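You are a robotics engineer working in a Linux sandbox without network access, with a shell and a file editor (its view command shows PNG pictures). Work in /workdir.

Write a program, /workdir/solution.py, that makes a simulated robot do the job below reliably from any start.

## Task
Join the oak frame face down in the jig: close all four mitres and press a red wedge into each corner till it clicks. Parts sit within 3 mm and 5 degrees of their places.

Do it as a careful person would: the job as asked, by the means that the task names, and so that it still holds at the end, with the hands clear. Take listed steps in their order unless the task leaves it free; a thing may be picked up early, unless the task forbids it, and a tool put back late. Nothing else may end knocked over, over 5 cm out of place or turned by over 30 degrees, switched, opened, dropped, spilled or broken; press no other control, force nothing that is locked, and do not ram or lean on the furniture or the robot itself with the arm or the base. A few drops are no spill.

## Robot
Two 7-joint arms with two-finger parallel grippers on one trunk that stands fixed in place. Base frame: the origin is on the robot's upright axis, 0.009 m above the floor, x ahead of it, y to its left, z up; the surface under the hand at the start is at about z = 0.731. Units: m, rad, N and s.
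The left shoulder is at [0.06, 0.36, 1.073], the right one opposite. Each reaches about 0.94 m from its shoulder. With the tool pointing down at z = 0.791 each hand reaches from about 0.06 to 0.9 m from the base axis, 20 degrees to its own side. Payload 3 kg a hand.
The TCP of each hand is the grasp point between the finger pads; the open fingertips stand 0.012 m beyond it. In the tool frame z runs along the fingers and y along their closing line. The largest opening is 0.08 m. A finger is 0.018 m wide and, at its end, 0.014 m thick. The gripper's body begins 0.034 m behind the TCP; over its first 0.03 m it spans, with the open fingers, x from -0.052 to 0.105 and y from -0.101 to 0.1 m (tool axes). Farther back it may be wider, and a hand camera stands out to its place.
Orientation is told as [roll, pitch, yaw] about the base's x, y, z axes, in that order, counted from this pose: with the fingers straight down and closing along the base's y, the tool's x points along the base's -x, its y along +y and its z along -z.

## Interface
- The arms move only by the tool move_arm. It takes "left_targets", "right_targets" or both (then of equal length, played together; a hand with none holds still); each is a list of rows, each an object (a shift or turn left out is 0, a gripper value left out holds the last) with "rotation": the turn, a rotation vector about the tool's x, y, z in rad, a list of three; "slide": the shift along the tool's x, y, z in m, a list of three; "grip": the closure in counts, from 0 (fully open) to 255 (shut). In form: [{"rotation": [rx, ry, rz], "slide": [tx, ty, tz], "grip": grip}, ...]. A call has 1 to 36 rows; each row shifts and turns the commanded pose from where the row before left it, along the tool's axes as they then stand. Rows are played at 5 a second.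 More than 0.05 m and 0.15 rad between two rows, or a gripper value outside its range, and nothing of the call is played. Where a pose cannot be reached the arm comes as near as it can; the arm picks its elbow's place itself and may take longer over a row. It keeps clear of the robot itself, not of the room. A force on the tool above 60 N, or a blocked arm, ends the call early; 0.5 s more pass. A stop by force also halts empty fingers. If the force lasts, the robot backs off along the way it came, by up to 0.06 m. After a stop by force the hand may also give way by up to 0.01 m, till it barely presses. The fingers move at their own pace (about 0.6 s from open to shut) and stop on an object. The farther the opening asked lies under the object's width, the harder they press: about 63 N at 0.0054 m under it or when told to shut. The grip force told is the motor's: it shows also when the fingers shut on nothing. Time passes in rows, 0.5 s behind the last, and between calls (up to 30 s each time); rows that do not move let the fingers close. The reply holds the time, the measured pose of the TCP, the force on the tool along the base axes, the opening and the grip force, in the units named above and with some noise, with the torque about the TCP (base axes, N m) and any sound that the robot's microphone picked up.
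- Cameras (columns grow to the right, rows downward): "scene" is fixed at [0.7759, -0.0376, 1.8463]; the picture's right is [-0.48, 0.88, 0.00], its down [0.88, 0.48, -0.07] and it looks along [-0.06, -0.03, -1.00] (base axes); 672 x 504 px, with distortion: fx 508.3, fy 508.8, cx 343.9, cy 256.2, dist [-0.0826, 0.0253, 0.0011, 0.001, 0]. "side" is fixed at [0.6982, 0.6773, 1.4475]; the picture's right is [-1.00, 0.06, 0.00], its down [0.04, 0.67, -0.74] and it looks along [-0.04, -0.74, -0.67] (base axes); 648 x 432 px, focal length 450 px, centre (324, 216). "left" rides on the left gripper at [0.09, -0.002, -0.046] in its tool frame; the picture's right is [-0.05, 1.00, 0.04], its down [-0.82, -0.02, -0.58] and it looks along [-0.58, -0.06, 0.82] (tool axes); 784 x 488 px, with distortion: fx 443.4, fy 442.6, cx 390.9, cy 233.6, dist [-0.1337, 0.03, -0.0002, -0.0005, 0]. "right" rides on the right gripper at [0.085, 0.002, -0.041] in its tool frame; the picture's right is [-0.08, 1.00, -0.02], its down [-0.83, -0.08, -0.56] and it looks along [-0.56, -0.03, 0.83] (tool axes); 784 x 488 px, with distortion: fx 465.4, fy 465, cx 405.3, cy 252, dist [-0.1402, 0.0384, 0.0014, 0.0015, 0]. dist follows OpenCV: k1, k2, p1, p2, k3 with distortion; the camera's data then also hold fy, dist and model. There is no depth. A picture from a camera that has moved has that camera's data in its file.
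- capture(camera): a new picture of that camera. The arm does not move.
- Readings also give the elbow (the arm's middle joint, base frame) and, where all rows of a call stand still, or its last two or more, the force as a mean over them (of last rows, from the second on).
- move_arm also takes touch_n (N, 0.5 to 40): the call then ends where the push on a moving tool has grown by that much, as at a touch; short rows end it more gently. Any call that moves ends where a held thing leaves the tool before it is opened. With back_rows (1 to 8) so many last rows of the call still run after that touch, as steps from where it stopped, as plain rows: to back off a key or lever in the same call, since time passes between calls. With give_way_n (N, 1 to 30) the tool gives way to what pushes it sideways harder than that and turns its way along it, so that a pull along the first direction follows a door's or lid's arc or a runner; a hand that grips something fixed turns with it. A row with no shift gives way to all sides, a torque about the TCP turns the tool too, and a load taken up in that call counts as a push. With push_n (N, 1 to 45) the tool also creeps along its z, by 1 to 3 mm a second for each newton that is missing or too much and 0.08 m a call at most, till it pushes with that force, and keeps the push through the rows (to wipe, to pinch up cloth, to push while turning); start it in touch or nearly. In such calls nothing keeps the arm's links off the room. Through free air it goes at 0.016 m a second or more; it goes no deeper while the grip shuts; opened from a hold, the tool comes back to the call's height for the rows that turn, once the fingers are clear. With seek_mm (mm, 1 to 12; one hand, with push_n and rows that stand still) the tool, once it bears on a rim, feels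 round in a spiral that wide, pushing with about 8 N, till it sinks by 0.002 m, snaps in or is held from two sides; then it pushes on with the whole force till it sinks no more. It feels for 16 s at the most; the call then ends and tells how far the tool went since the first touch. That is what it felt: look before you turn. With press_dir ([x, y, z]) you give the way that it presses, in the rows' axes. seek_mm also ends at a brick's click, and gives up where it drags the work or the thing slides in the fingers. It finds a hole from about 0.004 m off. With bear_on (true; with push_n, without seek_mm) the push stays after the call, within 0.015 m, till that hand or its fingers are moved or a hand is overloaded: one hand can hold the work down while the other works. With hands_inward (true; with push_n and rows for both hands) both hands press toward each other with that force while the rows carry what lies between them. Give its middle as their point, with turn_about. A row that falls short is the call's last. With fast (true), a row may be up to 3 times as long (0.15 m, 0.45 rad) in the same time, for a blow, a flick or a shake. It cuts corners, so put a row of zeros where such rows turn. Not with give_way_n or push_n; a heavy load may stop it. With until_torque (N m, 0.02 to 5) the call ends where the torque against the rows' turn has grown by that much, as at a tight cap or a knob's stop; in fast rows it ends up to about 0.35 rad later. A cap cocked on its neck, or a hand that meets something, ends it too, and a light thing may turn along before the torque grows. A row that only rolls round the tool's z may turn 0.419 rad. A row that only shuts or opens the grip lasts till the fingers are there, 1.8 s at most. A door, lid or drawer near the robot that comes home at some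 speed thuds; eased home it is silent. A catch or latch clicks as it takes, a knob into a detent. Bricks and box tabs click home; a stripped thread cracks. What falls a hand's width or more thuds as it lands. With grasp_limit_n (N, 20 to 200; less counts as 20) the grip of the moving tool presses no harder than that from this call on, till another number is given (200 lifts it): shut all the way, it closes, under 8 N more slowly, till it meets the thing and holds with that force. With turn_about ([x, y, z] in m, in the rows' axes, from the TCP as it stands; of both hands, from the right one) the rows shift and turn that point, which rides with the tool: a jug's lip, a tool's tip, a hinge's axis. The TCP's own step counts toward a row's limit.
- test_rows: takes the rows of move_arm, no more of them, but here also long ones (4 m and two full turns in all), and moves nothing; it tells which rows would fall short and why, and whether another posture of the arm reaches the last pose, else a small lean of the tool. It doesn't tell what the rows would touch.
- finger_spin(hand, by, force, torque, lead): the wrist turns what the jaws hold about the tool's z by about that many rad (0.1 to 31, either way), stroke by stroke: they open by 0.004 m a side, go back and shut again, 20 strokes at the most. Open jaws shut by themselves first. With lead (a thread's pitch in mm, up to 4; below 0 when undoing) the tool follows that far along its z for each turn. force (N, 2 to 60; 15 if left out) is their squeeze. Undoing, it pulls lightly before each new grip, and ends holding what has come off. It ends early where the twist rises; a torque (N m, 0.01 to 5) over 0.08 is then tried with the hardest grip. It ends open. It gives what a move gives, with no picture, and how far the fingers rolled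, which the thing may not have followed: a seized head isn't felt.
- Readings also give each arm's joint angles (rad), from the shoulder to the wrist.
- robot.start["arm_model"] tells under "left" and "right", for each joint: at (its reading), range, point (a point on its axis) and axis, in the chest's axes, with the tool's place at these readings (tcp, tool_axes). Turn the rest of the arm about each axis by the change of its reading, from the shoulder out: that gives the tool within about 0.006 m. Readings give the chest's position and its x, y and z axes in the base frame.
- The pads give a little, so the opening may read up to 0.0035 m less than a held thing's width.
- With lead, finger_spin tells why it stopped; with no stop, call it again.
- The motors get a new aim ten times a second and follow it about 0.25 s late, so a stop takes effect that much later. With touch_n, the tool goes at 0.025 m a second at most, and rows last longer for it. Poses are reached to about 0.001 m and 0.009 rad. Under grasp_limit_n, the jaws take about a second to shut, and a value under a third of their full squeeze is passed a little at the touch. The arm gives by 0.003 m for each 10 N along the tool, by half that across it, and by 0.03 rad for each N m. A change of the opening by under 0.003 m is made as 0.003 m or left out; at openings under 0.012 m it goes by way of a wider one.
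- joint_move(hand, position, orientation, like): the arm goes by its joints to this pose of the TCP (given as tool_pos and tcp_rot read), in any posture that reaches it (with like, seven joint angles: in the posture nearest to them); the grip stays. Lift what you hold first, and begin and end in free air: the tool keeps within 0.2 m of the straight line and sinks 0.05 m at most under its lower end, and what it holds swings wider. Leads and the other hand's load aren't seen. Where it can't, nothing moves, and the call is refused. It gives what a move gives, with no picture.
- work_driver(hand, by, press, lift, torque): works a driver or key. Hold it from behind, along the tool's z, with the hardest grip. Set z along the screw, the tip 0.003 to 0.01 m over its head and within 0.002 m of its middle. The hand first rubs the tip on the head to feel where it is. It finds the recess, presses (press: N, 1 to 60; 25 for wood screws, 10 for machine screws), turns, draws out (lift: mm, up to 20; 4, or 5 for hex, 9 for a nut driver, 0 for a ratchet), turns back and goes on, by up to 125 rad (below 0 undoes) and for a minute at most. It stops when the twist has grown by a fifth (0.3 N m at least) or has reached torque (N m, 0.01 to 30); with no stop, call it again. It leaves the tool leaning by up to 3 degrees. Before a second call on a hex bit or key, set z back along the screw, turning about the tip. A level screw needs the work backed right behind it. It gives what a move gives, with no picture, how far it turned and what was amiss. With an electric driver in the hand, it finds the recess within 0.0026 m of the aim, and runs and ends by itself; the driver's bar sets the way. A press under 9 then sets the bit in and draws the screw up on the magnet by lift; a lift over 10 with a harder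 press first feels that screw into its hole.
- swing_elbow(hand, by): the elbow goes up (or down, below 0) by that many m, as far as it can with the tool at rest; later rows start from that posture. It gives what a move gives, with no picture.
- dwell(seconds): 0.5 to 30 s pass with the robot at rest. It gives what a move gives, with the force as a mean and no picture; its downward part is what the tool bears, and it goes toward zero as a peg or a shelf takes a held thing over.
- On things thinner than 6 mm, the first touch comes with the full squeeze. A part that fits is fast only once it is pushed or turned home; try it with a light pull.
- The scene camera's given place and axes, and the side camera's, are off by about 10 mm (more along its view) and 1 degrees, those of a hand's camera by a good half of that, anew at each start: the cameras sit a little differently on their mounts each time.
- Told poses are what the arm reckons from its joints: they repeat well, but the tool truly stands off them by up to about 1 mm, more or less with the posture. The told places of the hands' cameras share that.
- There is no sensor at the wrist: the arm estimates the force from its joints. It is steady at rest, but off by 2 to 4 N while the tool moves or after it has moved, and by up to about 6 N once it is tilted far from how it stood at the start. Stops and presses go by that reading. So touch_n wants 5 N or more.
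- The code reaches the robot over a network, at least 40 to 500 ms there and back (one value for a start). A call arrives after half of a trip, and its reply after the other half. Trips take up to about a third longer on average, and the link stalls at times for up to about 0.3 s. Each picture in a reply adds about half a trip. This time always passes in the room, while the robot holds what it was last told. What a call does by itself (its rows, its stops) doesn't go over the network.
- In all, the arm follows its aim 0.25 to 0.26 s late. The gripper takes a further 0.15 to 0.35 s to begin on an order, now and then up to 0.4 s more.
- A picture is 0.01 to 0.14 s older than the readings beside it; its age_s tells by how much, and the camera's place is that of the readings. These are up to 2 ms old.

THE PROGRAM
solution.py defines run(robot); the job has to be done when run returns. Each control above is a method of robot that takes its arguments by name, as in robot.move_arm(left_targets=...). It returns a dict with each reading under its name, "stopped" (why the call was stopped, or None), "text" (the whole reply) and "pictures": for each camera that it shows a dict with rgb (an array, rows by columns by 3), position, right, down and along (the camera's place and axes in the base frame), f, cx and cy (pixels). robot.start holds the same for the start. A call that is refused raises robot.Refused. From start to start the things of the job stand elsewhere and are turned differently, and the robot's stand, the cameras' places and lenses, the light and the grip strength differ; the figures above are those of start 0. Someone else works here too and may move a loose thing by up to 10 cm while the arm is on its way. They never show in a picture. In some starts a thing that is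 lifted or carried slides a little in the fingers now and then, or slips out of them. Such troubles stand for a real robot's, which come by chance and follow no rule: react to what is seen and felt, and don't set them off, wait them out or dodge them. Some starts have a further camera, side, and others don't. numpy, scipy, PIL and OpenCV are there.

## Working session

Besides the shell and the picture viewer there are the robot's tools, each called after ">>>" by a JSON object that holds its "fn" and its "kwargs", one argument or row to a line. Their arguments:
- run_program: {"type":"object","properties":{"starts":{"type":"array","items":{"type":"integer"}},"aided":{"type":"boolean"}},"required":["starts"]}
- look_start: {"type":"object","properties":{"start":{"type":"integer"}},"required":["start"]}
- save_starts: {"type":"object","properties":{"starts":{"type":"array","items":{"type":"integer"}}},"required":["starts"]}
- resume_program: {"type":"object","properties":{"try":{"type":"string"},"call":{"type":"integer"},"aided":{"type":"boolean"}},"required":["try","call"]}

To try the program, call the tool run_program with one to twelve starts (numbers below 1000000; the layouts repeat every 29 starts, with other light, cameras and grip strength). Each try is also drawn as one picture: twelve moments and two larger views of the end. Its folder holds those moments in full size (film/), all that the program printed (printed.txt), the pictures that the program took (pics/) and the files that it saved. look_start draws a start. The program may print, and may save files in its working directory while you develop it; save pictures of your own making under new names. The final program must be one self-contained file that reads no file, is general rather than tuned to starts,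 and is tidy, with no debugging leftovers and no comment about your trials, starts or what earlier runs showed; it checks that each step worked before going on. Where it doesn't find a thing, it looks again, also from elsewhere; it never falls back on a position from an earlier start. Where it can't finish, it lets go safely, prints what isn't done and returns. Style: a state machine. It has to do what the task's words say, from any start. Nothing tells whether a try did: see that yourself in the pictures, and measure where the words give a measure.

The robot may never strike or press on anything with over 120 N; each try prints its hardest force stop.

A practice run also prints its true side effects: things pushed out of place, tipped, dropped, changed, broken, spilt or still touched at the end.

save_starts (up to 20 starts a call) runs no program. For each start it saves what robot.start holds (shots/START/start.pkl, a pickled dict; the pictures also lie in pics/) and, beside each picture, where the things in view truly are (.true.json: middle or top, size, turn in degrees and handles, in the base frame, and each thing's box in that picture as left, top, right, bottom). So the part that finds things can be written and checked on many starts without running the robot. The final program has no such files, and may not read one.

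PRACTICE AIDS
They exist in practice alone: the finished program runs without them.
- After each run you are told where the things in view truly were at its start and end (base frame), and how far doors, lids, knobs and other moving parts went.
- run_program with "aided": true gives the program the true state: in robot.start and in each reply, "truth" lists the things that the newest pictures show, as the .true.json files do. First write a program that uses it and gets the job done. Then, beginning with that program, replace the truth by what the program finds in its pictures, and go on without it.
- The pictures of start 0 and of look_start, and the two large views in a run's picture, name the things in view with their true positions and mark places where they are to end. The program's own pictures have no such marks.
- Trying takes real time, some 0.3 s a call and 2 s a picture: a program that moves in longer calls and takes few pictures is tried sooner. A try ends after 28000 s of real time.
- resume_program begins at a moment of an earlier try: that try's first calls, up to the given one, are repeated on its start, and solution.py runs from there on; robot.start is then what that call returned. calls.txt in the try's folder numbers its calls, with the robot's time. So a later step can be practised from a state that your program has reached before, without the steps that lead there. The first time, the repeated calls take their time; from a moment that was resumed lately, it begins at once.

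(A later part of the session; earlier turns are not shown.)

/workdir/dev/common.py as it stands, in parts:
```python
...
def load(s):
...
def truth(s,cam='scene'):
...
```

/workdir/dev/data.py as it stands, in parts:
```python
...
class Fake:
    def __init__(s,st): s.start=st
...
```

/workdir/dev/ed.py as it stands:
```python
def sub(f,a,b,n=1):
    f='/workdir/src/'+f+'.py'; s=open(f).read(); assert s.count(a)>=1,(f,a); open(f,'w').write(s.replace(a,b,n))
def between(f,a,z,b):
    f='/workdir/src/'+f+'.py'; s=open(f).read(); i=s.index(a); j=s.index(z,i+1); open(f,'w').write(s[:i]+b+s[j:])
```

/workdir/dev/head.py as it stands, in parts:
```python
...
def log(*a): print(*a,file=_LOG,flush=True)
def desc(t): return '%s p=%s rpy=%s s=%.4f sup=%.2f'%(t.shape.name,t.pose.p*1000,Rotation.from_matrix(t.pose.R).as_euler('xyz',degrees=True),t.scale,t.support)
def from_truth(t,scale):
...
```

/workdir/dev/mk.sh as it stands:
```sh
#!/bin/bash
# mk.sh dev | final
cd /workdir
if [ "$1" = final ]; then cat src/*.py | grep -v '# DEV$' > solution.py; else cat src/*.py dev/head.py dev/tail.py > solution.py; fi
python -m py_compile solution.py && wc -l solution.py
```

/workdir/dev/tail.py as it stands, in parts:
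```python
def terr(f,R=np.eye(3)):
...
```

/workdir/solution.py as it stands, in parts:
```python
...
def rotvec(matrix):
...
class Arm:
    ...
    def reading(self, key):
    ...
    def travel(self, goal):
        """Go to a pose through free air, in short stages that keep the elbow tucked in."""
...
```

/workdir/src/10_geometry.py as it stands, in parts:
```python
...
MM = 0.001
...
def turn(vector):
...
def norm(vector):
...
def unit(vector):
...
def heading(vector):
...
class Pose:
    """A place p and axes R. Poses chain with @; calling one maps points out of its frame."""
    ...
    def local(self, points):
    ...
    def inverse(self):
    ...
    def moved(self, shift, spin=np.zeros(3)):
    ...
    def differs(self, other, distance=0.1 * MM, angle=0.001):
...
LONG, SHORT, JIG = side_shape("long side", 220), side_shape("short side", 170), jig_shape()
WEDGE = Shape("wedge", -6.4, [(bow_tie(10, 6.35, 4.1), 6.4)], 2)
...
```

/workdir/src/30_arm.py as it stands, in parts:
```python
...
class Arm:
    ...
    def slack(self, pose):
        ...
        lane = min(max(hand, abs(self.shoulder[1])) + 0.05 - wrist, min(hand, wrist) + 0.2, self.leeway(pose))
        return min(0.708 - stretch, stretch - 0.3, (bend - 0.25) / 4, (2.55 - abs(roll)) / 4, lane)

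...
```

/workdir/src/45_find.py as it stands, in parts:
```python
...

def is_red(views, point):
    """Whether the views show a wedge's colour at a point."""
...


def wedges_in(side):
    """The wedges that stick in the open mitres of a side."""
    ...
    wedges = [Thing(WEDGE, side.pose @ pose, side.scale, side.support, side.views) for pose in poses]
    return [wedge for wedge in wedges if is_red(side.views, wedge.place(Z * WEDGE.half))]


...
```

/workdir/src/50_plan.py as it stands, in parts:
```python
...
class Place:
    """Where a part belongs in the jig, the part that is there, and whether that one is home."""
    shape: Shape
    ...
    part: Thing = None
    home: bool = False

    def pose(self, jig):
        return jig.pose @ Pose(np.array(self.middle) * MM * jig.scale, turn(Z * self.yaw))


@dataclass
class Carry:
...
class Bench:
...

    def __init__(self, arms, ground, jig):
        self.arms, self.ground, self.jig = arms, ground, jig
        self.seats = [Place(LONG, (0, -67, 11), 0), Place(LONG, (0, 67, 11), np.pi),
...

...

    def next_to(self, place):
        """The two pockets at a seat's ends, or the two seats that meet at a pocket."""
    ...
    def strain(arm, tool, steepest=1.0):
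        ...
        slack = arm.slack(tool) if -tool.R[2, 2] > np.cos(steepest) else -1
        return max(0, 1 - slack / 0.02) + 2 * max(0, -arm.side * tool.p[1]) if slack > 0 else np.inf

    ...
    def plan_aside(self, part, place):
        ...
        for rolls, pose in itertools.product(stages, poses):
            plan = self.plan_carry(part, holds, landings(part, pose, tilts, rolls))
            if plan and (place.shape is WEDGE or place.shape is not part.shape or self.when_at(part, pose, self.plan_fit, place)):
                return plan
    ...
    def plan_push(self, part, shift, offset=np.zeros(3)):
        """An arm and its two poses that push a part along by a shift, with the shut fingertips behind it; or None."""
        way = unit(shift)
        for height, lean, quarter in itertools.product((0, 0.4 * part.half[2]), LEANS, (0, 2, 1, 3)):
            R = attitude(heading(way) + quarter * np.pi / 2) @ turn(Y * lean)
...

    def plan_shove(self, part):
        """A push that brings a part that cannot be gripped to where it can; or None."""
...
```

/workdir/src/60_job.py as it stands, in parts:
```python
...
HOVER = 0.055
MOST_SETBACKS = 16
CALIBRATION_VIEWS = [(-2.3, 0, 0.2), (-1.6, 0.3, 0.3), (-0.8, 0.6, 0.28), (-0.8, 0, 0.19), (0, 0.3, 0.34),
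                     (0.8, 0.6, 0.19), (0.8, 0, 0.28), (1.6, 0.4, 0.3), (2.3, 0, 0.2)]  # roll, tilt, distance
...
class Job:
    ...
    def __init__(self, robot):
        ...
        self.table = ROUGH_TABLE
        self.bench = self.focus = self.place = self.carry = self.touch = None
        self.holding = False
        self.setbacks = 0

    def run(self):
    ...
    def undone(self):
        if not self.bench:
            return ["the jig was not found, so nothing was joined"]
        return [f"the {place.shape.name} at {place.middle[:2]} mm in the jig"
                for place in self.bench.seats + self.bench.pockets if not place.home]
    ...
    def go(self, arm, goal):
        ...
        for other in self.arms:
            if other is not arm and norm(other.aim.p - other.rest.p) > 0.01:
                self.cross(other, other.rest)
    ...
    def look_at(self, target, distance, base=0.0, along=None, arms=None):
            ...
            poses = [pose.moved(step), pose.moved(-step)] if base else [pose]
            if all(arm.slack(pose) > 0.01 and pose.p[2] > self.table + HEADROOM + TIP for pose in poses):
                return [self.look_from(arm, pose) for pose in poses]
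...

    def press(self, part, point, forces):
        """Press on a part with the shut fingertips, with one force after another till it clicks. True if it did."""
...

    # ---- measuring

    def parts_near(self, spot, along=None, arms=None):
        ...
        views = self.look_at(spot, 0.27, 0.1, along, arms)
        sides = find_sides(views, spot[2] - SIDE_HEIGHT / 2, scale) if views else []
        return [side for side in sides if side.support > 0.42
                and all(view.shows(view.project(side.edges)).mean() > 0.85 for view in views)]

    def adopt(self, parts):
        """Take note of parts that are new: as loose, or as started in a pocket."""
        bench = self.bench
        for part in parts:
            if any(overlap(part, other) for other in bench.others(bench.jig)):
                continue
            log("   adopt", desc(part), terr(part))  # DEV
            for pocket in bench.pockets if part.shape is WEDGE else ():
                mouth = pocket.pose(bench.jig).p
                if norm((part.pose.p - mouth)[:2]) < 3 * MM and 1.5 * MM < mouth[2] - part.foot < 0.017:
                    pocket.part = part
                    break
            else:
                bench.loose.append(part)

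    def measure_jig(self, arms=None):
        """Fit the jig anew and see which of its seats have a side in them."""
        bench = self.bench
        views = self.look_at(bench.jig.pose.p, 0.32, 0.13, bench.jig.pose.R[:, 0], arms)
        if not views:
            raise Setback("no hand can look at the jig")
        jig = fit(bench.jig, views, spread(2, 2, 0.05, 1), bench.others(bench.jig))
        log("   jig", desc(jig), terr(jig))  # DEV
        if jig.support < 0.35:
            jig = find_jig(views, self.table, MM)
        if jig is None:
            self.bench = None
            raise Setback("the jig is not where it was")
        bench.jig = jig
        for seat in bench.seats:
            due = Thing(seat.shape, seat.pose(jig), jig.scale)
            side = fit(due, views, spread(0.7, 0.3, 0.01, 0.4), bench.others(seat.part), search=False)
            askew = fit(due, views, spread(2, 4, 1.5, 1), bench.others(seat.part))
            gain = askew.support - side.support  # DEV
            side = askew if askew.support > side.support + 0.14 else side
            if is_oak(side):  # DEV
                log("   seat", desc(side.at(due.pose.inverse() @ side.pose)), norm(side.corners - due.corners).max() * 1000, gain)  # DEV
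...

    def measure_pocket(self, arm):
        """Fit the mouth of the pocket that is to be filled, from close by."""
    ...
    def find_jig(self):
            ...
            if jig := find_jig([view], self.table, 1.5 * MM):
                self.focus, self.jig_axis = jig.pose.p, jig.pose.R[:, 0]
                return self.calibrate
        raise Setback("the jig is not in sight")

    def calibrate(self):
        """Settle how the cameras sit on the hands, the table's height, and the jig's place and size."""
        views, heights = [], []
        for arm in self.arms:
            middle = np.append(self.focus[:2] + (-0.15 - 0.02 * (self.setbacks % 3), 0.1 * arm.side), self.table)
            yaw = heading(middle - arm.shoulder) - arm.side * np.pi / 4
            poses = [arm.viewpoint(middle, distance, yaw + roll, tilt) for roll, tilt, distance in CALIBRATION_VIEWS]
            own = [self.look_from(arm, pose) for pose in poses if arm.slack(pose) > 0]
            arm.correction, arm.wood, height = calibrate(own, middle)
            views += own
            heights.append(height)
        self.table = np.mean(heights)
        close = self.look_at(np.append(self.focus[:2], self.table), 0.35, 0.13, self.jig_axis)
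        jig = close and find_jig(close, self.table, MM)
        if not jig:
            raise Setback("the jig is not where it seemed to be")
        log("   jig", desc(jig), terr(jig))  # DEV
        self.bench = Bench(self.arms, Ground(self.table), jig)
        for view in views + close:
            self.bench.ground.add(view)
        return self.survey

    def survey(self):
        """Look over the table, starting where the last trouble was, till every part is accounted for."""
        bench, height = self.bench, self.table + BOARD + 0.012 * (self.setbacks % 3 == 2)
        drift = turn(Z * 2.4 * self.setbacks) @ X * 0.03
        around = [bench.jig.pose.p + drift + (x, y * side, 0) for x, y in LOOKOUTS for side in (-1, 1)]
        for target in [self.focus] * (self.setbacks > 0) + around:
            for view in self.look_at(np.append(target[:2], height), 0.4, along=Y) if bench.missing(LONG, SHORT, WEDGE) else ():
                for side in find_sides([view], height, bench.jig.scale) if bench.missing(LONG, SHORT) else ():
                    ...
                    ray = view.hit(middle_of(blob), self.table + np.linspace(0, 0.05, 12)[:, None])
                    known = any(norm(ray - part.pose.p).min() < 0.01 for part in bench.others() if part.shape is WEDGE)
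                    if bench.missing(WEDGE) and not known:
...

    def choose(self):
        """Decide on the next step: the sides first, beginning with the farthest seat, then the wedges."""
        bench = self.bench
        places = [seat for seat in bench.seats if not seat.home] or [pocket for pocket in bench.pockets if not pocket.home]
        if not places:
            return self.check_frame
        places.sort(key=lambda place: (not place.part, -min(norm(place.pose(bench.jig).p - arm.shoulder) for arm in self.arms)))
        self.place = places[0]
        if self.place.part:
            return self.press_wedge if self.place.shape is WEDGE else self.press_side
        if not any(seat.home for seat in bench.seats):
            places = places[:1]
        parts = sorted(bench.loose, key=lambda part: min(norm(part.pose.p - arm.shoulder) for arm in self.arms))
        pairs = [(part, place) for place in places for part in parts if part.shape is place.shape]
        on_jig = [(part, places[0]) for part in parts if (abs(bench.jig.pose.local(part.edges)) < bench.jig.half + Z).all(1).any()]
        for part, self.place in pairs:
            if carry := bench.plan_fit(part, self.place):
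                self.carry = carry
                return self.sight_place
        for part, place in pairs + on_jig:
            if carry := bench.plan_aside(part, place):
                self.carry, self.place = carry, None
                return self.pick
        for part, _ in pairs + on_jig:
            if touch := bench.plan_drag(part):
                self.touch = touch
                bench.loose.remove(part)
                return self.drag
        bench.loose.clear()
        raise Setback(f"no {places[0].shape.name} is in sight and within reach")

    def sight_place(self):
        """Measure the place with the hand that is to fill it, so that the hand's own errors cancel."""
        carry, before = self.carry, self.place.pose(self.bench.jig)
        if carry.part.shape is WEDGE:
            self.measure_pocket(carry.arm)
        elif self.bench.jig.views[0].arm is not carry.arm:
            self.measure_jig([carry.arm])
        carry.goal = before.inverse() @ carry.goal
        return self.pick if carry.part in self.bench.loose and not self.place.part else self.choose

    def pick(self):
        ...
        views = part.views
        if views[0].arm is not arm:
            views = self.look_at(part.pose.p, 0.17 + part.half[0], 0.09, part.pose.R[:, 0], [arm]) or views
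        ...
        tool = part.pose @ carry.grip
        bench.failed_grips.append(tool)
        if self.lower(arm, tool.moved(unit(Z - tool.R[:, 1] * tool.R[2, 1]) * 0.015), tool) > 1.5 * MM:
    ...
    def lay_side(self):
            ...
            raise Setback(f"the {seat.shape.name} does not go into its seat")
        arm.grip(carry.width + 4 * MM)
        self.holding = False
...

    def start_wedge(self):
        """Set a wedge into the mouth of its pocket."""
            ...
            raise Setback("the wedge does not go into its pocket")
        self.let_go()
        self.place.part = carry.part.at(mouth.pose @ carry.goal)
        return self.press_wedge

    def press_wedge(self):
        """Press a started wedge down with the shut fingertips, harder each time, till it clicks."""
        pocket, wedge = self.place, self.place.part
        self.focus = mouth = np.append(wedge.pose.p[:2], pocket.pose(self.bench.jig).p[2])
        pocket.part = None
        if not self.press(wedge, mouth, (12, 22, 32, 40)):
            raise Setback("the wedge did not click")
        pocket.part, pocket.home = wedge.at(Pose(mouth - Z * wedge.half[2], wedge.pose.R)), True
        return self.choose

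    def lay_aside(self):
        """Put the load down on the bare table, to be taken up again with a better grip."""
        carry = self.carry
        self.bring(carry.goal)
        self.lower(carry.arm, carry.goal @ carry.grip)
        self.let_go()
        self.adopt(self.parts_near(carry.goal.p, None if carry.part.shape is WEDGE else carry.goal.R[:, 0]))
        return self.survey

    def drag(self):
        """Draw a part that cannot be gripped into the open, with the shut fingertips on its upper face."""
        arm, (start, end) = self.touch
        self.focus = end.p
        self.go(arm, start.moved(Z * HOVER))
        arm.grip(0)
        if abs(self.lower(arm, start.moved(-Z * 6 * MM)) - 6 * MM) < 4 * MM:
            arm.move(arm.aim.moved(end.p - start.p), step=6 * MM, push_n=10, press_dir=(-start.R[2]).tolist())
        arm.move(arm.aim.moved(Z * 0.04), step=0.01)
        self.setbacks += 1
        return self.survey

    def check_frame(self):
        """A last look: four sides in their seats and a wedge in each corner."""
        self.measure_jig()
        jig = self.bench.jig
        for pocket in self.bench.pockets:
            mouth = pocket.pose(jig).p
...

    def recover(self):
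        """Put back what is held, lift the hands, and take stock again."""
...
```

```bash
cd /workdir/dev && python - <<'E'
from ed import *
between('45_find','def is_red','def wedges_in','''def is_red(wedge, views):
    """Whether a view shows both halves of a wedge as one red patch."""
    halves = wedge.place(np.outer((0.5, -0.5), X) * WEDGE.half) + Z * wedge.half[2]
    return any(all(cv2.pointPolygonTest(blob.astype(np.float32), tuple(pixel), False) > 0 for pixel in view.project(halves))
               for view in views for blob in red_blobs(view, halves[0, 2]))


''')
sub('45_find','is_red(side.views, wedge.place(Z * WEDGE.half))','is_red(wedge, side.views)')
J='60_job'
sub(J,'MOST_SETBACKS = 16\n','MOST_SETBACKS, MOST_SEARCHES, MOST_STEPS = 16, 4, 70\n')
sub(J,'''        self.bench = self.focus = self.place = self.carry = self.touch = None
        self.holding = False
        self.setbacks = 0
''','''        self.bench = self.rough_jig = self.focus = None
        self.place = self.mouth = self.carry = self.push = None
        self.holding = False
        self.setbacks = self.searches = self.steps = 0
''')
sub(J,'if other is not arm and norm(other.aim.p - other.rest.p) > 0.01:','if other is not arm:')
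between(J,'    def press(self','    # ---- measuring','''    def point_at(self, part, *points):
        """Bring shut fingertips above the first of some points on a part. Gives the arm and its pose for each."""
        touch = self.bench.plan_touch(part, *points)
        if not touch:
            raise Setback(f"no hand can press on the {part.shape.name}")
        arm, poses = touch
        if arm.aim.differs(poses[0], 0.06, 0.2):
            self.go(arm, poses[0])
        arm.move(poses[0].moved(Z * 0.022), gap=0, rest=2)
        return arm, *poses

    def press(self, part, point, forces):
        """Press on a part with one force after another till it clicks. True if it did."""
        arm, pose = self.point_at(part, point)
        clicks = arm.clicks
        for force in forces:
            arm.move(pose.moved(-Z * 0.028), step=1.2 * MM, touch_n=force)
            log("   press", force, (arm.tool.p - pose.p) * 1000, arm.clicks - clicks)  # DEV
            if arm.clicks > clicks:
                break
        arm.move(pose.moved(Z * 0.03), step=0.01)
        return arm.clicks > clicks

    def stands_proud(self, pocket):
        """Feel, lightly, whether the wedge in a pocket rests on its catch, a little above the wood beside it."""
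        bench = self.bench
        mouth = pocket.pose(bench.jig).p
        wall = min((seat.part.place(RABBET_WALL) for seat in bench.next_to(pocket)), key=bench.distance)
        arm, on_wood, on_wedge = self.point_at(pocket.part, mouth + unit(wall - mouth) * 0.032, mouth)
        clicks = arm.clicks
        arm.move(on_wood.moved(-Z * 0.012), step=2 * MM, touch_n=8)
        arm.move(arm.tool.moved(-Z * 2 * MM), rest=2)
        wood = arm.tool.p[2]
        arm.move(on_wood.moved(Z * 0.016), on_wedge.moved(Z * 0.016), step=0.01, rest=1)
        arm.move(Pose([*on_wedge.p[:2], wood - 1.3 * MM], on_wedge.R), step=1.5 * MM, rest=2, touch_n=10)
        height = arm.tool.p[2] - wood
        log("   proud %.1f wood %.1f" % (height * 1000, (wood - on_wood.p[2]) * 1000))  # DEV
        arm.move(on_wedge.moved(Z * 0.03), step=0.01)
        pocket.home = arm.clicks > clicks
        return height > 0.5 * MM

    def nudge(self, arm, start, end):
        """Push with the shut fingertips from one pose to another, stopping at anything that resists."""
        self.go(arm, start)
        arm.grip(0)
        if self.lower(arm, start) < 2 * MM:
            arm.move(end, step=2.5 * MM, touch_n=9)
            log("   nudged", (arm.tool.p - end.p) * 1000, (end.p - start.p) * 1000)  # DEV
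        back = arm.aim.moved(unit(start.p - end.p) * 3 * MM)
        arm.move(back, back.moved(Z * 0.04), step=0.01)

''')
between(J,'        sides = find_sides(views, spot[2] - SIDE','    def measure_pocket','''        sides = find_sides(views, spot[2] - SIDE_HEIGHT / 2, scale) if views else []
        sides = [side for side in sides if side.support > 0.42
                 and np.mean([view.shows(view.project(side.edges)) for view in views]) > (0.7 if norm(side.pose.p - spot) < 0.025 else 0.9)]
        return sides + [wedge for side in sides for wedge in wedges_in(side)]

    def adopt(self, parts):
        """Take note of parts that are new: as loose, or as started in a pocket."""
        bench = self.bench
        for part in parts:
            part = bench.oriented(part) if part.shape is WEDGE else part
            if pocket := bench.pocket_of(part):
                pocket.part = pocket.part or part
            elif not any(overlap(part, other) for other in bench.others(bench.jig)):
                log("   adopt", desc(part), terr(part))  # DEV
                bench.loose.append(part)

    def measure_jig(self, arms=None):
        """Fit the jig anew and see which of its seats have a side in them. Sides that a wedge locks stay as they are."""
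        bench = self.bench
        views = self.look_at(bench.jig.pose.p, 0.32, 0.13, bench.jig.pose.R[:, 0], arms)
        if not views:
            raise Setback("no hand can look at the jig")
        jig = fit(bench.jig, views, spread(2, 2, 0.05, 1), bench.others(bench.jig))
        log("   jig", desc(jig), terr(jig))  # DEV
        if jig.support < 0.35:
            jig = find_jig(views, self.table, MM)
        if jig is None:
            self.rough_jig = None
            raise Setback("the jig is not where it was")
        bench.move_jig(jig)
        for seat in itertools.filterfalse(bench.locked, bench.seats):
            self.measure_seat(seat)

    def measure_seat(self, seat):
        """See in the jig's latest views whether a side is home in a seat, or nearly so."""
        bench, views = self.bench, self.bench.jig.views
        due = Thing(seat.shape, seat.pose(bench.jig), bench.jig.scale)
        side = fit(due, views, spread(0.7, 0.3, 0.01, 0.4), bench.others(seat.part), search=False)
        askew = fit(due, views, spread(2, 4, 1.5, 1), bench.others(seat.part))
        gain = askew.support - side.support  # DEV
        side = askew if askew.support > side.support + 0.14 else side
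        there, offsets = is_oak(side), side.corners - due.corners
        if there:  # DEV
            log("   seat", desc(side.at(due.pose.inverse() @ side.pose)), norm(offsets).max() * 1000, gain)  # DEV
        seat.home = there and norm(offsets).max() < 1.8 * MM
        near = there and norm(offsets).max() < 0.012 and (offsets @ due.pose.R[:, 1]).min() > -3 * MM
        seat.part = due if seat.home else side if near and seat.tries < 2 else None
        if seat.part:
            bench.loose = [part for part in bench.loose if not overlap(part, side)]
        for pocket in () if seat.part else bench.next_to(seat):
            pocket.part = None

''')
sub(J,'self.focus, self.jig_axis = jig.pose.p, jig.pose.R[:, 0]\n                return self.calibrate','self.rough_jig, self.focus = jig.pose, jig.pose.p\n                return self.fit_jig if self.bench else self.calibrate')
between(J,'    def calibrate(self)','    def survey','''    def calibrate(self):
        """Settle how the cameras sit on the hands, and the table's height."""
        views, heights = [], []
        for arm in self.arms:
            middle = np.append(self.focus[:2] + (-0.15 - 0.02 * (self.setbacks % 3), 0.1 * arm.side), self.table)
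            yaw = heading(middle - arm.shoulder) - arm.side * np.pi / 4
            poses = [arm.viewpoint(middle, distance, yaw + roll, tilt) for roll, tilt, distance in CALIBRATION_VIEWS]
            own = [self.look_from(arm, pose) for pose in poses if arm.slack(pose) > 0]
            arm.correction, arm.wood, height = calibrate(own, middle)
            views += own
            heights.append(height)
        self.table = np.mean(heights)
        self.bench = Bench(self.arms, Ground(self.table))
        for view in views:
            self.bench.ground.add(view)
        return self.fit_jig

    def fit_jig(self):
        """Measure the jig's place and size from close by."""
        views = self.look_at(np.append(self.rough_jig.p[:2], self.table), 0.35, 0.13, self.rough_jig.R[:, 0])
        jig = views and find_jig(views, self.table, MM)
        if not jig:
            self.rough_jig = None
            raise Setback("the jig is not where it seemed to be")
        log("   jig", desc(jig), terr(jig))  # DEV
        self.bench.move_jig(jig)
        return self.survey

''')
sub(J,'''        drift = turn(Z * 2.4 * self.setbacks) @ X * 0.03
''','''        drift = turn(Z * 2.4 * self.setbacks) @ X * 0.03
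''')
sub(J,'for target in [self.focus] * (self.setbacks > 0) + around:','for target in [self.focus] * (self.steps > 0) + around:')
sub(J,'known = any(norm(ray - part.pose.p).min() < 0.01 for part in bench.others() if part.shape is WEDGE)','known = any(norm(ray - wedge.pose.p).min() < 0.01 for wedge in bench.wedges())')
between(J,'    def choose(self)','    def sight_place','''    def choose(self):
        """Decide on the next step. The sides come first. No wedge is pressed till all four rest on their catches,
        because one that is upside down sinks past its catch and only comes out with a side that is still free."""
        bench = self.bench
        self.steps += 1
        if self.steps > MOST_STEPS:
            return self.leave
        for self.place in bench.seats:
            if self.place.part and not self.place.home:
                return self.settle_side
        seats = [seat for seat in bench.seats if not seat.part]
        if not seats and (state := self.choose_way_out()):
            return state
        places = seats or [pocket for pocket in bench.pockets if not pocket.part]
        if places and self.searches < MOST_SEARCHES:
            if state := self.choose_part(places):
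                self.searches = 0
                return state
            self.searches += 1
            bench.loose.clear()
            raise Setback(f"no {places[0].shape.name} is in sight and within reach")
        for self.place in () if seats else bench.pockets:
            if self.place.part and not self.place.home and not self.place.upside_down:
                return self.press_wedge
        return self.check_frame

    def choose_way_out(self):
        """Plan to lift out a side that carries an upside-down wedge with it, and as few others as may be."""
        bench = self.bench
        for seat in sorted(bench.seats, key=lambda seat: sum(bool(pocket.part) for pocket in bench.next_to(seat))):
            pockets = [pocket for pocket in bench.next_to(seat) if pocket.part]
            if any(pocket.upside_down for pocket in pockets) and not bench.locked(seat):
                if carry := bench.plan_aside(seat.part, seat):
                    bench.laid_wedges += [carry.goal @ seat.part.pose.inverse() @ pocket.part.pose for pocket in pockets]
                    bench.loose.append(seat.part)
                    seat.part, seat.home = None, False
                    self.carry, self.place = carry, None
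                    return self.pick
        return None

    def choose_part(self, places):
        """Plan to fill one of the places, the farthest first; failing that, to bring a part into a better position."""
        bench = self.bench
        places.sort(key=lambda place: -bench.distance(place.pose(bench.jig).p))
        parts = sorted(bench.loose, key=lambda part: (norm(part.pose.p - self.focus) > 0.03, bench.distance(part.pose.p)))
        pairs = [(part, place) for place in (places if any(seat.home for seat in bench.seats) else places[:1])
                 for part in parts if part.shape is place.shape and not bench.riders(part)]
        awkward = [rider for part in parts for rider in bench.riders(part)]
        awkward += [part for part in parts if part.shape is places[0].shape and part.pose.R[2, 2] < 0.7]
        on_jig = [(part, places[0]) for part in bench.riders(bench.jig)]
        for planner, candidates in ((bench.plan_aside, [(part, places[0]) for part in awkward]),
                                    (bench.plan_fit, pairs), (bench.plan_aside, pairs + on_jig)):
            for part, place in candidates:
                if carry := planner(part, place):
                    self.carry, self.place = carry, place if planner == bench.plan_fit else None
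                    return self.sight_place if self.place else self.pick
        for part in dict(pairs + on_jig):
            if not bench.can_lift(part) and (push := bench.plan_shove(part)):
                self.push = push
                bench.loose.remove(part)
                return self.shove
        return None

''')
sub(J,'if views[0].arm is not arm:','if not views or views[0].arm is not arm:')
sub(J,'bench.failed_grips.append','bench.tried_grips.append')
between(J,'        arm.grip(carry.width + 4 * MM)','    def start_wedge','''        arm.grip(min(carry.gaps[1], carry.width + 4 * MM + 0.016 * abs(goal.R[2, 1])))
        self.holding = False
        flat = seat.pose(bench.jig)
        pad = np.sort(flat.local(tool(box((-9 * MM, 9 * MM), (-arm.gap / 2, arm.gap / 2), [TIP])))[:, 1])[2]
        arm.move(tool, tool.moved(-flat.R[:, 1] * (pad - 11 * MM * bench.jig.scale + 0.5 * MM)), step=2.5 * MM, touch_n=8)
        log("   pushed", (arm.tool.p - tool.p) @ flat.R * 1000, pad * 1000 - 11 * bench.jig.scale + 0.5)  # DEV
        clear = Pose(arm.aim.p + flat.R @ [0, 2.5 * MM, 2 * MM], tool.R)
        arm.move(clear, clear.moved(Z * 0.043), step=0.008, gap=carry.gaps[1])
        seat.tries = 0
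        self.measure_jig([arm])
        if not seat.part:
            raise Setback(f"the {seat.shape.name} does not lie true in its seat")
        return self.choose

    def settle_side(self):
        """Bring home a side that is nearly in its seat: press down its high end, or push it out against the bars."""
        bench, seat, side = self.bench, self.place, self.place.part
        flat = seat.pose(bench.jig)
        high = max(side.place(RABBET_WALL - Y * 5 * MM + np.outer((-0.6, 0.6), X) * side.shape.half), key=lambda end: end[2])
        self.focus = side.pose.p
        seat.tries += 1
        if flat.local(high)[2] > side.half[2] + 1.5 * MM:
            self.press(side, high, [15])
        elif push := bench.plan_push(side, -flat.R[:, 1] * (abs(flat.local(side.pose.p)[1]) + 0.7 * MM)):
            self.nudge(*push)
        self.measure_jig()
        return self.survey

''')
between(J,'''        self.let_go()
        self.place.part = carry.part.at''','    def recover','''        self.let_go()
        self.place.part = carry.part.at(mouth.pose.moved(-Z * carry.part.half[2]))
        return self.feel_wedge

    def feel_wedge(self):
        """Check that a started wedge rests on its catch. One that lies deeper is tried at once."""
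        return self.choose if self.stands_proud(self.place) or self.place.home else self.press_wedge

    def press_wedge(self):
        """Press a started wedge down with the shut fingertips, harder each time, till it clicks."""
        pocket, wedge = self.place, self.place.part
        self.focus = pocket.pose(self.bench.jig).p
        pocket.home = self.press(wedge, self.focus, (14, 23, 32, 40))
        if pocket.home:
            return self.choose
        if not is_red(wedge, self.look_at(self.focus, 0.2, 0.08)):
            pocket.part = None
        elif not self.stands_proud(pocket) and not pocket.home:
            pocket.part = wedge.at(wedge.pose @ FLIP)
            self.bench.laid_wedges.append(pocket.part.pose)
        raise Setback("a wedge did not click")

    def lay_aside(self):
        """Ease the load out from where it lies and put it down on the bare table, to be taken up anew."""
        carry = self.carry
        carry.arm.move(carry.arm.aim.moved(Z * 0.024), step=2.5 * MM, touch_n=15)
        self.bring(carry.goal)
        self.lower(carry.arm, carry.goal @ carry.grip)
        self.let_go()
        if carry.part.shape is WEDGE:
            self.bench.laid_wedges.append(carry.goal)
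            self.adopt(self.parts_near(carry.goal.p))
        else:
            self.adopt(self.parts_near(carry.goal.p, carry.goal.R[:, 0]))
            self.measure_jig()
        return self.survey

    def shove(self):
        """Push a part that cannot be gripped into the open."""
        self.focus = self.push[-1].p
        self.nudge(*self.push)
        self.setbacks += 1
        return self.survey

    def check_frame(self):
        """A last look: four sides in their seats and a wedge in each corner."""
        bench = self.bench
        self.measure_jig()
        for pocket in bench.pockets:
            pocket.home = pocket.home and (is_red(pocket.part, bench.jig.views)
                                           or is_red(pocket.part, self.look_at(pocket.part.pose.p, 0.2, 0.08)))
        for seat in filter(bench.locked, bench.seats):
            self.measure_seat(seat)
        return self.leave

''')
sub(J,'''        if not self.bench:
            return self.find_jig
''','''        if not (self.rough_jig and self.bench and self.bench.jig):
            return self.find_jig
''')
sub(J,'''        if not self.bench:
            return ["the jig was not''','''        if not self.bench:
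            return ["the jig was not''')
P='50_plan'
sub(P,'''    home: bool = False
''','''    home: bool = False
    tries: int = 0

    @property
    def upside_down(self):
        return self.part.pose.R[2, 2] < 0
''')
sub(P,'the part that is there, and whether that one is home.','the part that is there, whether it is home, and the tries to settle it.')
sub(P,'''    def __init__(self, arms, ground, jig):
        self.arms, self.ground, self.jig = arms, ground, jig''','''    def __init__(self, arms, ground):
        self.arms, self.ground, self.jig = arms, ground, None''')
sub(P,'''    def next_to(self''','''    def wedges(self):
        return [part for part in self.loose if part.shape is WEDGE] + [pocket.part for pocket in self.pockets if pocket.part]

    def move_jig(self, jig):
        """Take a new measurement of the jig; what lies in it goes with it."""
        for place in self.seats + self.pockets:
            place.part = place.part and place.part.at(jig.pose @ self.jig.pose.inverse() @ place.part.pose)
        self.jig = jig

    def pocket_of(self, part):
        """The pocket in a closed mitre that a part has entered, or None."""
        for pocket in self.pockets if part.shape is WEDGE else ():
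            mouth = pocket.pose(self.jig).p
            entered = norm((part.pose.p - mouth)[:2]) < 3 * MM and 1.5 * MM < mouth[2] - part.foot < 0.017
            if entered and all(seat.part for seat in self.next_to(pocket)):
                return pocket
        return None

    def next_to(self''')
E
cat > z4.py <<'E'
from data import *
import sys
def bench_for(s):
    F=Fake(load(s)); arms=[Arm(F,'left'),Arm(F,'right')]; T=truth(s)
    names={}
    for cam in ('left','right','side'):
        try: T+=[t for t in truth(s,cam) if all(t['centre']!=u['centre'] for u in T)]
        except FileNotFoundError: pass
    j=[t for t in T if 'jig' in t['name']][0]; sc=j['size'][0]/.26; jig=from_truth(j,sc)
    g=Ground(jig.foot); g.votes[:]=1
    for t in T:
        if 'board' in t['name']:
            q=Pose(t['centre'],turn(Z*np.radians(t['yaw']))).local(g.points); g.votes[(abs(q[...,:2])<np.array(t['size'][:2])/2).all(-1)]=-1
    b=Bench(arms,g); b.move_jig(jig)
    b.loose=[from_truth(t,sc) for t in T if 'oak' in t['name'] or 'wedge' in t['name']]
    return b
if __name__=='__main__':
    b=bench_for(0); far=max(b.loose,key=lambda p:p.pose.p[0]); b.loose=[p for p in b.loose if p.shape is not LONG]
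    t=time.time(); print(desc(far),b.can_lift(far)); r=b.plan_shove(far); print(time.time()-t); print(r and (r[0].name,r[1].p,r[2].p,np.degrees(yaw_and_lean(r[1].R)[1]),r[0].slack(r[1])))
    for s in (3,6,12,13,8,28):
        b=bench_for(s); b.loose=[]
        for seat in b.seats: seat.part=Thing(seat.shape,seat.pose(b.jig),b.jig.scale); seat.home=True
        for seat in b.seats:
            t=time.time(); c=b.plan_aside(seat.part,seat); out=[s,seat.middle[:2],c and (c.arm.name,c.goal.p[:2])]
            if c:
                side=seat.part.at(c.goal); b.loose=[side]; lib.is_red=lambda *a:True
                for w in wedges_in(side):
                    w=w.at(w.pose@FLIP); b.loose=[side,w]; out.append(len(b.riders(side)))
                    for k in range(4):
                        d=b.plan_aside(w,b.pockets[0]); out.append(d and round(d.goal.R[2,2],1))
                        if not d or d.goal.R[2,2]>.7: break
                        R=d.goal.R; k=abs(R[2]).argmax(); u=R[:,k]*np.sign(R[2,k]); w.pose=Pose([*d.goal.p[:2],b.ground.height+.0064],turn(unit(np.cross(u,Z))*np.arccos(min(1,u[2])))@R)
                b.loose=[]
            print(*out,'%.1fs'%(time.time()-t))
E
python z4.py
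```

```text
short side p=[ 923. -418.  751.] rpy=[  0.   0. -89.] s=0.9462 sup=0.00 False
7.955949068069458
None
3 (0, -67) ('right', array([0.5, 0. ])) 1 -1.0 -0.4 0.0 0.0 1 -1.0 -0.4 0.0 0.0 4.2s
3 (0, 67) ('left', array([0.5, 0. ])) 1 -1.0 -0.4 0.0 0.0 1 -1.0 -0.4 0.0 0.0 4.3s
3 (92, 0) ('left', array([0.5, 0. ])) 1 -1.0 -0.4 0.9 1 -1.0 -0.4 0.9 1.8s
3 (-92, 0) ('right', array([0.5, 0. ])) 1 -1.0 -0.4 0.9 1 -1.0 -0.4 0.9 1.8s
6 (0, -67) ('right', array([0.44, 0.  ])) 1 -1.0 -0.4 0.9 1 -1.0 -0.4 0.9 2.1s
6 (0, 67) ('left', array([0.44, 0.  ])) 1 -1.0 -0.4 0.9 1 -1.0 -0.4 0.9 2.1s
6 (92, 0) ('right', array([0.44, 0.  ])) 1 -1.0 -0.4 0.9 1 -1.0 -0.4 0.9 1.6s
6 (-92, 0) ('right', array([0.44, 0.  ])) 1 -1.0 -0.4 0.9 1 -1.0 -0.4 0.9 1.6s
12 (0, -67) ('right', array([0.5, 0. ])) 1 -1.0 -0.4 0.0 0.9 1 -1.0 -0.4 0.0 0.9 3.5s
12 (0, 67) ('right', array([0.5, 0. ])) 1 -1.0 -0.4 0.0 0.9 1 -1.0 -0.4 0.0 0.9 3.5s
12 (92, 0) ('right', array([0.5, 0. ])) 1 -1.0 -0.4 0.9 1 -1.0 -0.4 0.9 1.5s
12 (-92, 0) ('left', array([0.5, 0. ])) 1 -1.0 -0.4 0.9 1 -1.0 -0.4 0.9 1.5s
13 (0, -67) ('right', array([0.51, 0.  ])) 1 -1.0 -0.4 0.9 1 -1.0 -0.4 0.9 5.9s
13 (0, 67) ('right', array([0.51, 0.  ])) 1 -1.0 -0.4 0.9 1 -1.0 -0.4 0.9 5.8s
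13 (92, 0) ('right', array([0.51, 0.  ])) 1 -1.0 -0.4 0.9 1 -1.0 -0.4 0.9 1.6s
13 (-92, 0) None 0.0s
8 (0, -67) ('right', array([0.48, 0.  ])) 1 -1.0 -0.4 0.9 1 -1.0 -0.4 0.9 4.4s
8 (0, 67) None 0.0s
8 (92, 0) ('right', array([0.48, 0.  ])) 1 -1.0 -0.4 0.9 1 -1.0 -0.4 0.9 4.4s
8 (-92, 0) ('left', array([0.48, 0.  ])) 1 -1.0 -0.4 0.9 1 -1.0 -0.4 0.9 4.4s
28 (0, -67) ('right', array([0.5, 0. ])) 1 -1.0 -0.4 0.9 1 -1.0 -0.4 0.9 1.7s
28 (0, 67) None 0.0s
28 (92, 0) ('right', array([0.5, 0. ])) 1 -1.0 -0.4 0.9 1 -1.0 -0.4 0.9 1.7s
28 (-92, 0) ('left', array([0.5, 0. ])) 1 -1.0 -0.4 0.9 1 -1.0 -0.4 0.9 1.7s
```

```bash
cd /workdir/dev && python - <<'E'
from ed import *
sub('50_plan','''            plan = self.plan_carry(part, holds, landings(part, pose, tilts, rolls))
''','''            facing_us = [(cost, goal) for cost, goal in landings(part, pose, tilts, rolls) if goal.R[0, 2] < 0.4]
            plan = self.plan_carry(part, holds, facing_us)
''')
E
cat > z5.py <<'E'
from z4 import *
b=bench_for(0); far=max(b.loose,key=lambda p:p.pose.p[0]); b.loose=[p for p in b.loose if p.shape is not LONG]
print([p.pose.p for p in b.loose])
print([b.when_at(far,far.pose.moved(-X*d),b.can_lift) for d in np.arange(0,.2,.02)])
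a=b.arms[1]
for lean in (36,42,48,52):
    R=attitude(0)@turn(Y*np.radians(lean)); R=R if R[0,2]>0 else attitude(np.pi)@turn(Y*np.radians(lean))
    for h in (0,.004,.007):
        p=fingertips_at(far.pose.p+Z*h,R); 
        while far.holds(p(FINGERTIPS)).any(): p=p.moved(X*.0005)
        print(lean,h,p.p*1000,round(a.slack(p.moved(X*.005))*1000,1),np.array(a.posture(p)),b.free(p(hand_points(0,.002)),far))
E
python z5.py; grep -A16 '== drag' ../runs/015_start0/log.txt | grep -E 'move|join' | cut -c1-170 | sed -n '3,8p;16,21p'
```

```text
[array([0.7 , 0.18, 0.75]), array([ 0.92, -0.42,  0.75]), array([0.79, 0.2 , 0.75]), array([0.77, 0.31, 0.75]), array([0.74, 0.11, 0.75]), array([0.8 , 0.29, 0.75])]
[False, False, False, False, True, True, True, True, True, True]
36 0 [ 941.23 -418.    766.  ] -13.1 [0.72 0.36 2.52] True
36 0.004 [ 938.23 -418.    770.  ] -9.2 [0.71 0.33 2.53] True
36 0.007 [ 936.73 -418.    773.  ] -7.0 [0.71 0.32 2.54] True
42 0 [ 942.16 -418.    765.94] -9.2 [0.71 0.2  2.64] True
42 0.004 [ 938.16 -418.    769.94] -20.5 [0.71 0.16 2.69] True
42 0.007 [ 935.16 -418.    772.94] -29.2 [0.7  0.14 2.73] True
48 0 [ 942.1  -418.    765.72] -84.8 [ 0.71  0.05 -3.05] True
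48 0.004 [ 937.6  -418.    769.72] -122.3 [ 0.71  0.01 -2.49] True
48 0.007 [ 934.6  -418.    772.72] -56.3 [ 0.7  -0.01 -2.09] True
52 0 [ 942.58 -418.    765.48] -57.1 [ 0.71 -0.03 -1.67] True
52 0.004 [ 938.08 -418.    769.48] -70.3 [ 0.71 -0.07 -1.32] True
52 0.007 [ 934.08 -418.    772.48] -78.3 [ 0.7  -0.09 -1.2 ] True
  #239 t=315.9 join r 0  p [ 825.2 -271.4  893.5] r [-21.03  -7.91  46.52] F [1.1, -2.2, -1.1] E [ 333. -322. 1248.] gap 37.6 0N  
  #240 t=317.5 join r 0  p [ 872.  -343.1  862.7] r [-28.36  20.68  85.08] F [0.5, -0.3, 0.7] E [ 362. -343. 1197.] gap 37.6 0N  
  #241 t=319.3 join r 0  p [ 918.7 -415.7  832.1] r [  0.11  47.9  134.99] F [-2.0, 0.7, 1.5] E [ 383. -350. 1117.] gap 37.6 0N  
  #242 t=320.9 move r 3  p [ 918.7 -415.8  832.1] r [  0.    48.01 134.87] F [-1.85, 0.8, 1.45] E [ 383. -350. 1117.] gap 0.0 48N  
  #243 t=322.0 move r 2  p [ 918.2 -415.8  797.1] r [ -0.11  48.01 134.82] F [1.8, -2.8, 1.8] E [ 386. -351. 1089.] gap 0.0 48N  
  #244 t=325.3 move r 11 {'touch_n': 8} p [ 918.6 -415.3  776.3] r [ -0.29  48.19 134.7 ] F [0.8, -1.9, -0.6] E [ 386. -352. 1069.] gap 0.0 48N stopped in row 11 (right h
  #317 t=428.9 join l 0  p [ 359.3  359.8 1203.2] r [ 0.11 -0.17 -0.17] F [-1.3, 0.2, 1.7] E [-117.  350. 1347.] gap 80.0 0N  
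  #318 t=430.5 join r 0  p [ 499.  -373.  1110.6] r [-10.08  -1.95  34.03] F [-1.1, -0.2, 1.6] E [   4. -351. 1395.] gap 0.0 48N  
  #319 t=432.2 join r 0  p [ 636.9 -384.9 1016.9] r [-19.71   7.79  66.29] F [2.0, -1.4, 0.2] E [ 158. -355. 1385.] gap 0.0 48N  
  #320 t=433.9 join r 0  p [ 774.9 -398.6  924.7] r [-18.91  26.01  96.83] F [0.7, -1.1, 0.0] E [ 294. -351. 1300.] gap 0.0 48N  
  #321 t=436.0 join r 0  p [ 913.1 -410.7  831.4] r [  0.    42.11 134.99] F [-0.8, -1.7, 1.0] E [ 383. -351. 1123.] gap 0.0 48N  
  #322 t=437.3 move r 3  p [ 913.2 -410.9  831.6] r [ -0.11  42.11 134.87] F [-0.58, -1.74, 1.21] E [ 383. -351. 1124.] gap 0.0 48N  
```

```bash
cd /workdir/dev && cat >> z5.py <<'E'
print()
for off in (0,.04,.064):
  for h in (0,.004):
    o=[]
    for lean in (28,36,42,48):
      for yaw in range(0,360,15):
        R=attitude(np.radians(yaw))@turn(Y*np.radians(lean)); p=fingertips_at(far.pose.p+Z*h+Y*off-X*.02,R)
        p=p.moved(X*.06)
        while not far.holds(p(FINGERTIPS)).any(): p=p.moved(-X*.001)
        o.append((round(a.slack(p.moved(X*.004))*1000,1),lean,yaw))
    print(off,h,sorted(o)[-3:])
E
python z5.py | tail -6 | sed 's/np.float64//g'; grep -rh "0\.708\|0\.71[0-9]" k1.py r1.py | head -3
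```

```text
0 0 [((-12.6), 42, 180), ((-11.5), 42, 165), ((-11.2), 36, 180)]
0 0.004 [((-8.2), 48, 195), ((-7.3), 36, 180), ((-6.5), 42, 165)]
0.04 0 [((-12.8), 42, 180), ((-9.4), 36, 180), ((-9.3), 42, 165)]
0.04 0.004 [((-9.2), 48, 150), ((-5.5), 36, 180), ((-4.4), 42, 165)]
0.064 0 [((-10.2), 48, 150), ((-9.5), 42, 165), ((-8.3), 36, 180)]
0.064 0.004 [((-8.1), 48, 150), ((-4.6), 42, 165), ((-4.4), 36, 180)]
```

```bash
cd /workdir && python - <<'E'
import pickle
d=pickle.load(open('runs/015_start0/log.pkl','rb')); last=None
for i,p in enumerate(d['pics']):
    b=[(t['centre'],t['yaw']) for t in p['truth'] if t['name']=='long side board']
    if b and b!=last: print(i,b); last=b
E
cat > dev/x1.py <<'E'

def run(robot):
    a=Arm(robot,'right')
    R=attitude(np.radians(165))@turn(Y*np.radians(42))
    p=Pose([.92,-.418,.83],R); a.travel(p); a.grip(0)
    p=Pose([.935,-.418,.795],R); a.move(p)
    for k in range(11):
        q=p.moved(X*k*.002); ok=a.move(q,rest=1)
        print(ok,'%.4f'%a.posture(q)[0],(a.tool.p-q.p)*1000,np.degrees(rotvec(a.tool.R@R.T)),a.reading('joint angles')[3],a.reading('contact_force'),a.reading('elbow'))
    a.move(p); print((a.tool.p-p.p)*1000,a.reading('joint angles')[3])
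E
cat src/[1-3]*.py dev/head.py dev/x1.py > solution.py
```

```text
1 [([0.824, -0.349, 0.736], 81.0)]
```

>>> {"fn": "run_program", "kwargs": {
  "starts": [0],
  "aided": true
}}

```text
start 0: the program ran to its end; ended at 23 s after 17 calls; force stops 0; side effects: none; picture: runs/017_start0/film.png
truly, at the start (base frame, m): frame jig middle [0.735, -0.061, 0.744], turned 152.0 degrees; long oak side middle [0.793, -0.421, 0.751], turned -169.0 degrees; short oak side middle [0.705, 0.183, 0.751], turned 0.0 degrees; long oak side middle [0.845, -0.284, 0.751], turned -21.0 degrees; short oak side middle [0.923, -0.418, 0.751], turned -89.0 degrees; red corner wedge middle [0.794, 0.203, 0.746], turned 85.0 degrees; red corner wedge middle [0.77, 0.314, 0.746], turned 126.0 degrees; red corner wedge middle [0.743, 0.107, 0.746], turned 45.0 degrees; red corner wedge middle [0.795, 0.29, 0.746], turned 104.0 degrees; long side board middle [0.824, -0.349, 0.736], turned 81.0 degrees; short side board middle [0.747, 0.21, 0.736], turned 81.0 degrees
truly, at the end (base frame, m): frame jig middle [0.735, -0.061, 0.744], turned 152.0 degrees; long oak side middle [0.793, -0.421, 0.751], turned -169.0 degrees; short oak side middle [0.705, 0.183, 0.751], turned 0.0 degrees; long oak side middle [0.845, -0.284, 0.751], turned -21.0 degrees; short oak side middle [0.923, -0.418, 0.751], turned -89.0 degrees; red corner wedge middle [0.794, 0.203, 0.746], turned 85.0 degrees; red corner wedge middle [0.77, 0.314, 0.746], turned 126.0 degrees; red corner wedge middle [0.743, 0.107, 0.746], turned 45.0 degrees; red corner wedge middle [0.795, 0.29, 0.746], turned 104.0 degrees; long side board middle [0.824, -0.349, 0.736], turned 81.0 degrees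; iron print weight middle [1.197, -0.605, 0.753], turned 77.0 degrees; short side board middle [0.747, 0.21, 0.736], turned 81.0 degrees
True 0.6984 [-0.1  0.1  0.2] [-0.16  0.05 -0.14] 0.956 [ 1.2 -1.5 -0.1] [ 0.39 -0.36  1.07]
True 0.7003 [0.1 0.  0.3] [-0.16  0.05 -0.14] 0.93 [ 1.3 -2.   0.5] [ 0.39 -0.36  1.07]
True 0.7022 [-0.   0.   0.1] [-0.16  0.05 -0.14] 0.906 [-0.2 -2.2  1. ] [ 0.39 -0.36  1.07]
True 0.7042 [-0.2 -0.6 -0.3] [-0.16  0.05 -0.14] 0.881 [-0.7 -0.6  1.5] [ 0.39 -0.36  1.06]
True 0.7061 [-0.2 -0.3  0. ] [-0.16  0.05 -0.14] 0.855 [ 0.8 -0.9  0.8] [ 0.39 -0.36  1.06]
True 0.7080 [-0.  -0.4  0.2] [-0.16  0.05 -0.14] 0.822 [ 0.7 -1.1  0.5] [ 0.39 -0.36  1.05]
True 0.7100 [-0.3  0.3 -0.7] [-0.16  0.05 -0.14] 0.791 [ 0.5 -0.1  0.2] [ 0.38 -0.36  1.04]
True 0.7119 [0.1 0.1 0. ] [-0.16  0.05 -0.14] 0.754 [ 0.  -1.9 -0.7] [ 0.39 -0.36  1.04]
True 0.7138 [-0.6 -0.3  0. ] [-0.16  0.05 -0.14] 0.728 [-0.9 -1.6 -1. ] [ 0.38 -0.37  1.03]
True 0.7158 [-0.4 -0.2 -0.2] [-0.16  0.05 -0.14] 0.675 [-0.1 -2.4  0.1] [ 0.38 -0.37  1.03]
True 0.7177 [-0.2 -0.5  0. ] [-0.16  0.05 -0.14] 0.606 [ 0.6 -1.9  0.3] [ 0.38 -0.37  1.01]
[ 0.1  0.  -1.1] 0.951
```

```bash
cd /workdir/dev && python - <<'E'
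from ed import *
sub('30_arm','0.708 - stretch','0.712 - stretch')
sub('50_plan','1 - slack / 0.02)','1 - slack / 0.024)')
sub('60_job','all(arm.slack(pose) > 0.01 and','all(arm.slack(pose) > 0.012 and')
between('50_plan','''        way = unit(shift)
        for height''','    def plan_shove','''        way, square = unit(shift), np.radians([0, 180, 90, -90])
        for askew, height, lean, yaw in itertools.product((0, 0.25, -0.25, 0.5, -0.5), (0, 0.4 * part.half[2]), LEANS, square):
            inside = fingertips_at(part.pose.p + offset + Z * height, attitude(heading(way) + yaw + askew) @ turn(Y * lean))
            back = 0.128
            for step in 0.064 / 2 ** np.arange(10):
                back += step if part.holds(inside(FINGERTIPS) - way * back).any() else -step
            poses = [inside.moved(way * gone) for gone in np.linspace(-4 * MM, norm(shift), 6) - back]
            for arm in self.arms:
                if all(arm.slack(pose) > -5 * MM and self.free(pose(hand_points(0, 2 * MM)), part) for pose in poses):
                    return arm, poses[0], poses[-1]
        return None

''')
E
python z4.py | head -14; ./mk.sh dev
```

```text
short side p=[ 923. -418.  751.] rpy=[  0.   0. -89.] s=0.9462 sup=0.00 False
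19.379027843475342
None
3 (0, -67) ('right', array([0.5, 0. ])) 1 -1.0 -0.4 0.0 0.0 1 -1.0 -0.4 0.0 0.0 3.9s
3 (0, 67) ('left', array([0.5, 0. ])) 1 -1.0 -0.4 0.0 0.0 1 -1.0 -0.4 0.0 0.0 4.0s
3 (92, 0) ('left', array([0.5, 0. ])) 1 -1.0 -0.4 0.9 1 -1.0 -0.4 0.9 1.6s
3 (-92, 0) ('right', array([0.5, 0. ])) 1 -1.0 -0.4 0.9 1 -1.0 -0.4 0.9 1.6s
6 (0, -67) ('right', array([0.44, 0.  ])) 1 -1.0 -0.4 0.9 1 -1.0 -0.4 0.9 1.9s
6 (0, 67) ('left', array([0.44, 0.  ])) 1 -1.0 -0.4 0.9 1 -1.0 -0.4 0.9 1.9s
6 (92, 0) ('right', array([0.44, 0.  ])) 1 -1.0 -0.4 0.9 1 -1.0 -0.4 0.9 1.4s
6 (-92, 0) ('right', array([0.44, 0.  ])) 1 -1.0 -0.4 0.9 1 -1.0 -0.4 0.9 1.4s
12 (0, -67) ('right', array([0.5, 0. ])) 1 -1.0 -0.4 0.0 0.0 1 -1.0 -0.4 0.0 0.0 3.9s
12 (0, 67) ('right', array([0.5, 0. ])) 1 -1.0 -0.4 0.0 0.0 1 -1.0 -0.4 0.0 0.0 3.9s
12 (92, 0) ('right', array([0.5, 0. ])) 1 -1.0 -0.4 0.9 1 -1.0 -0.4 0.9 1.3s
1625 solution.py
```

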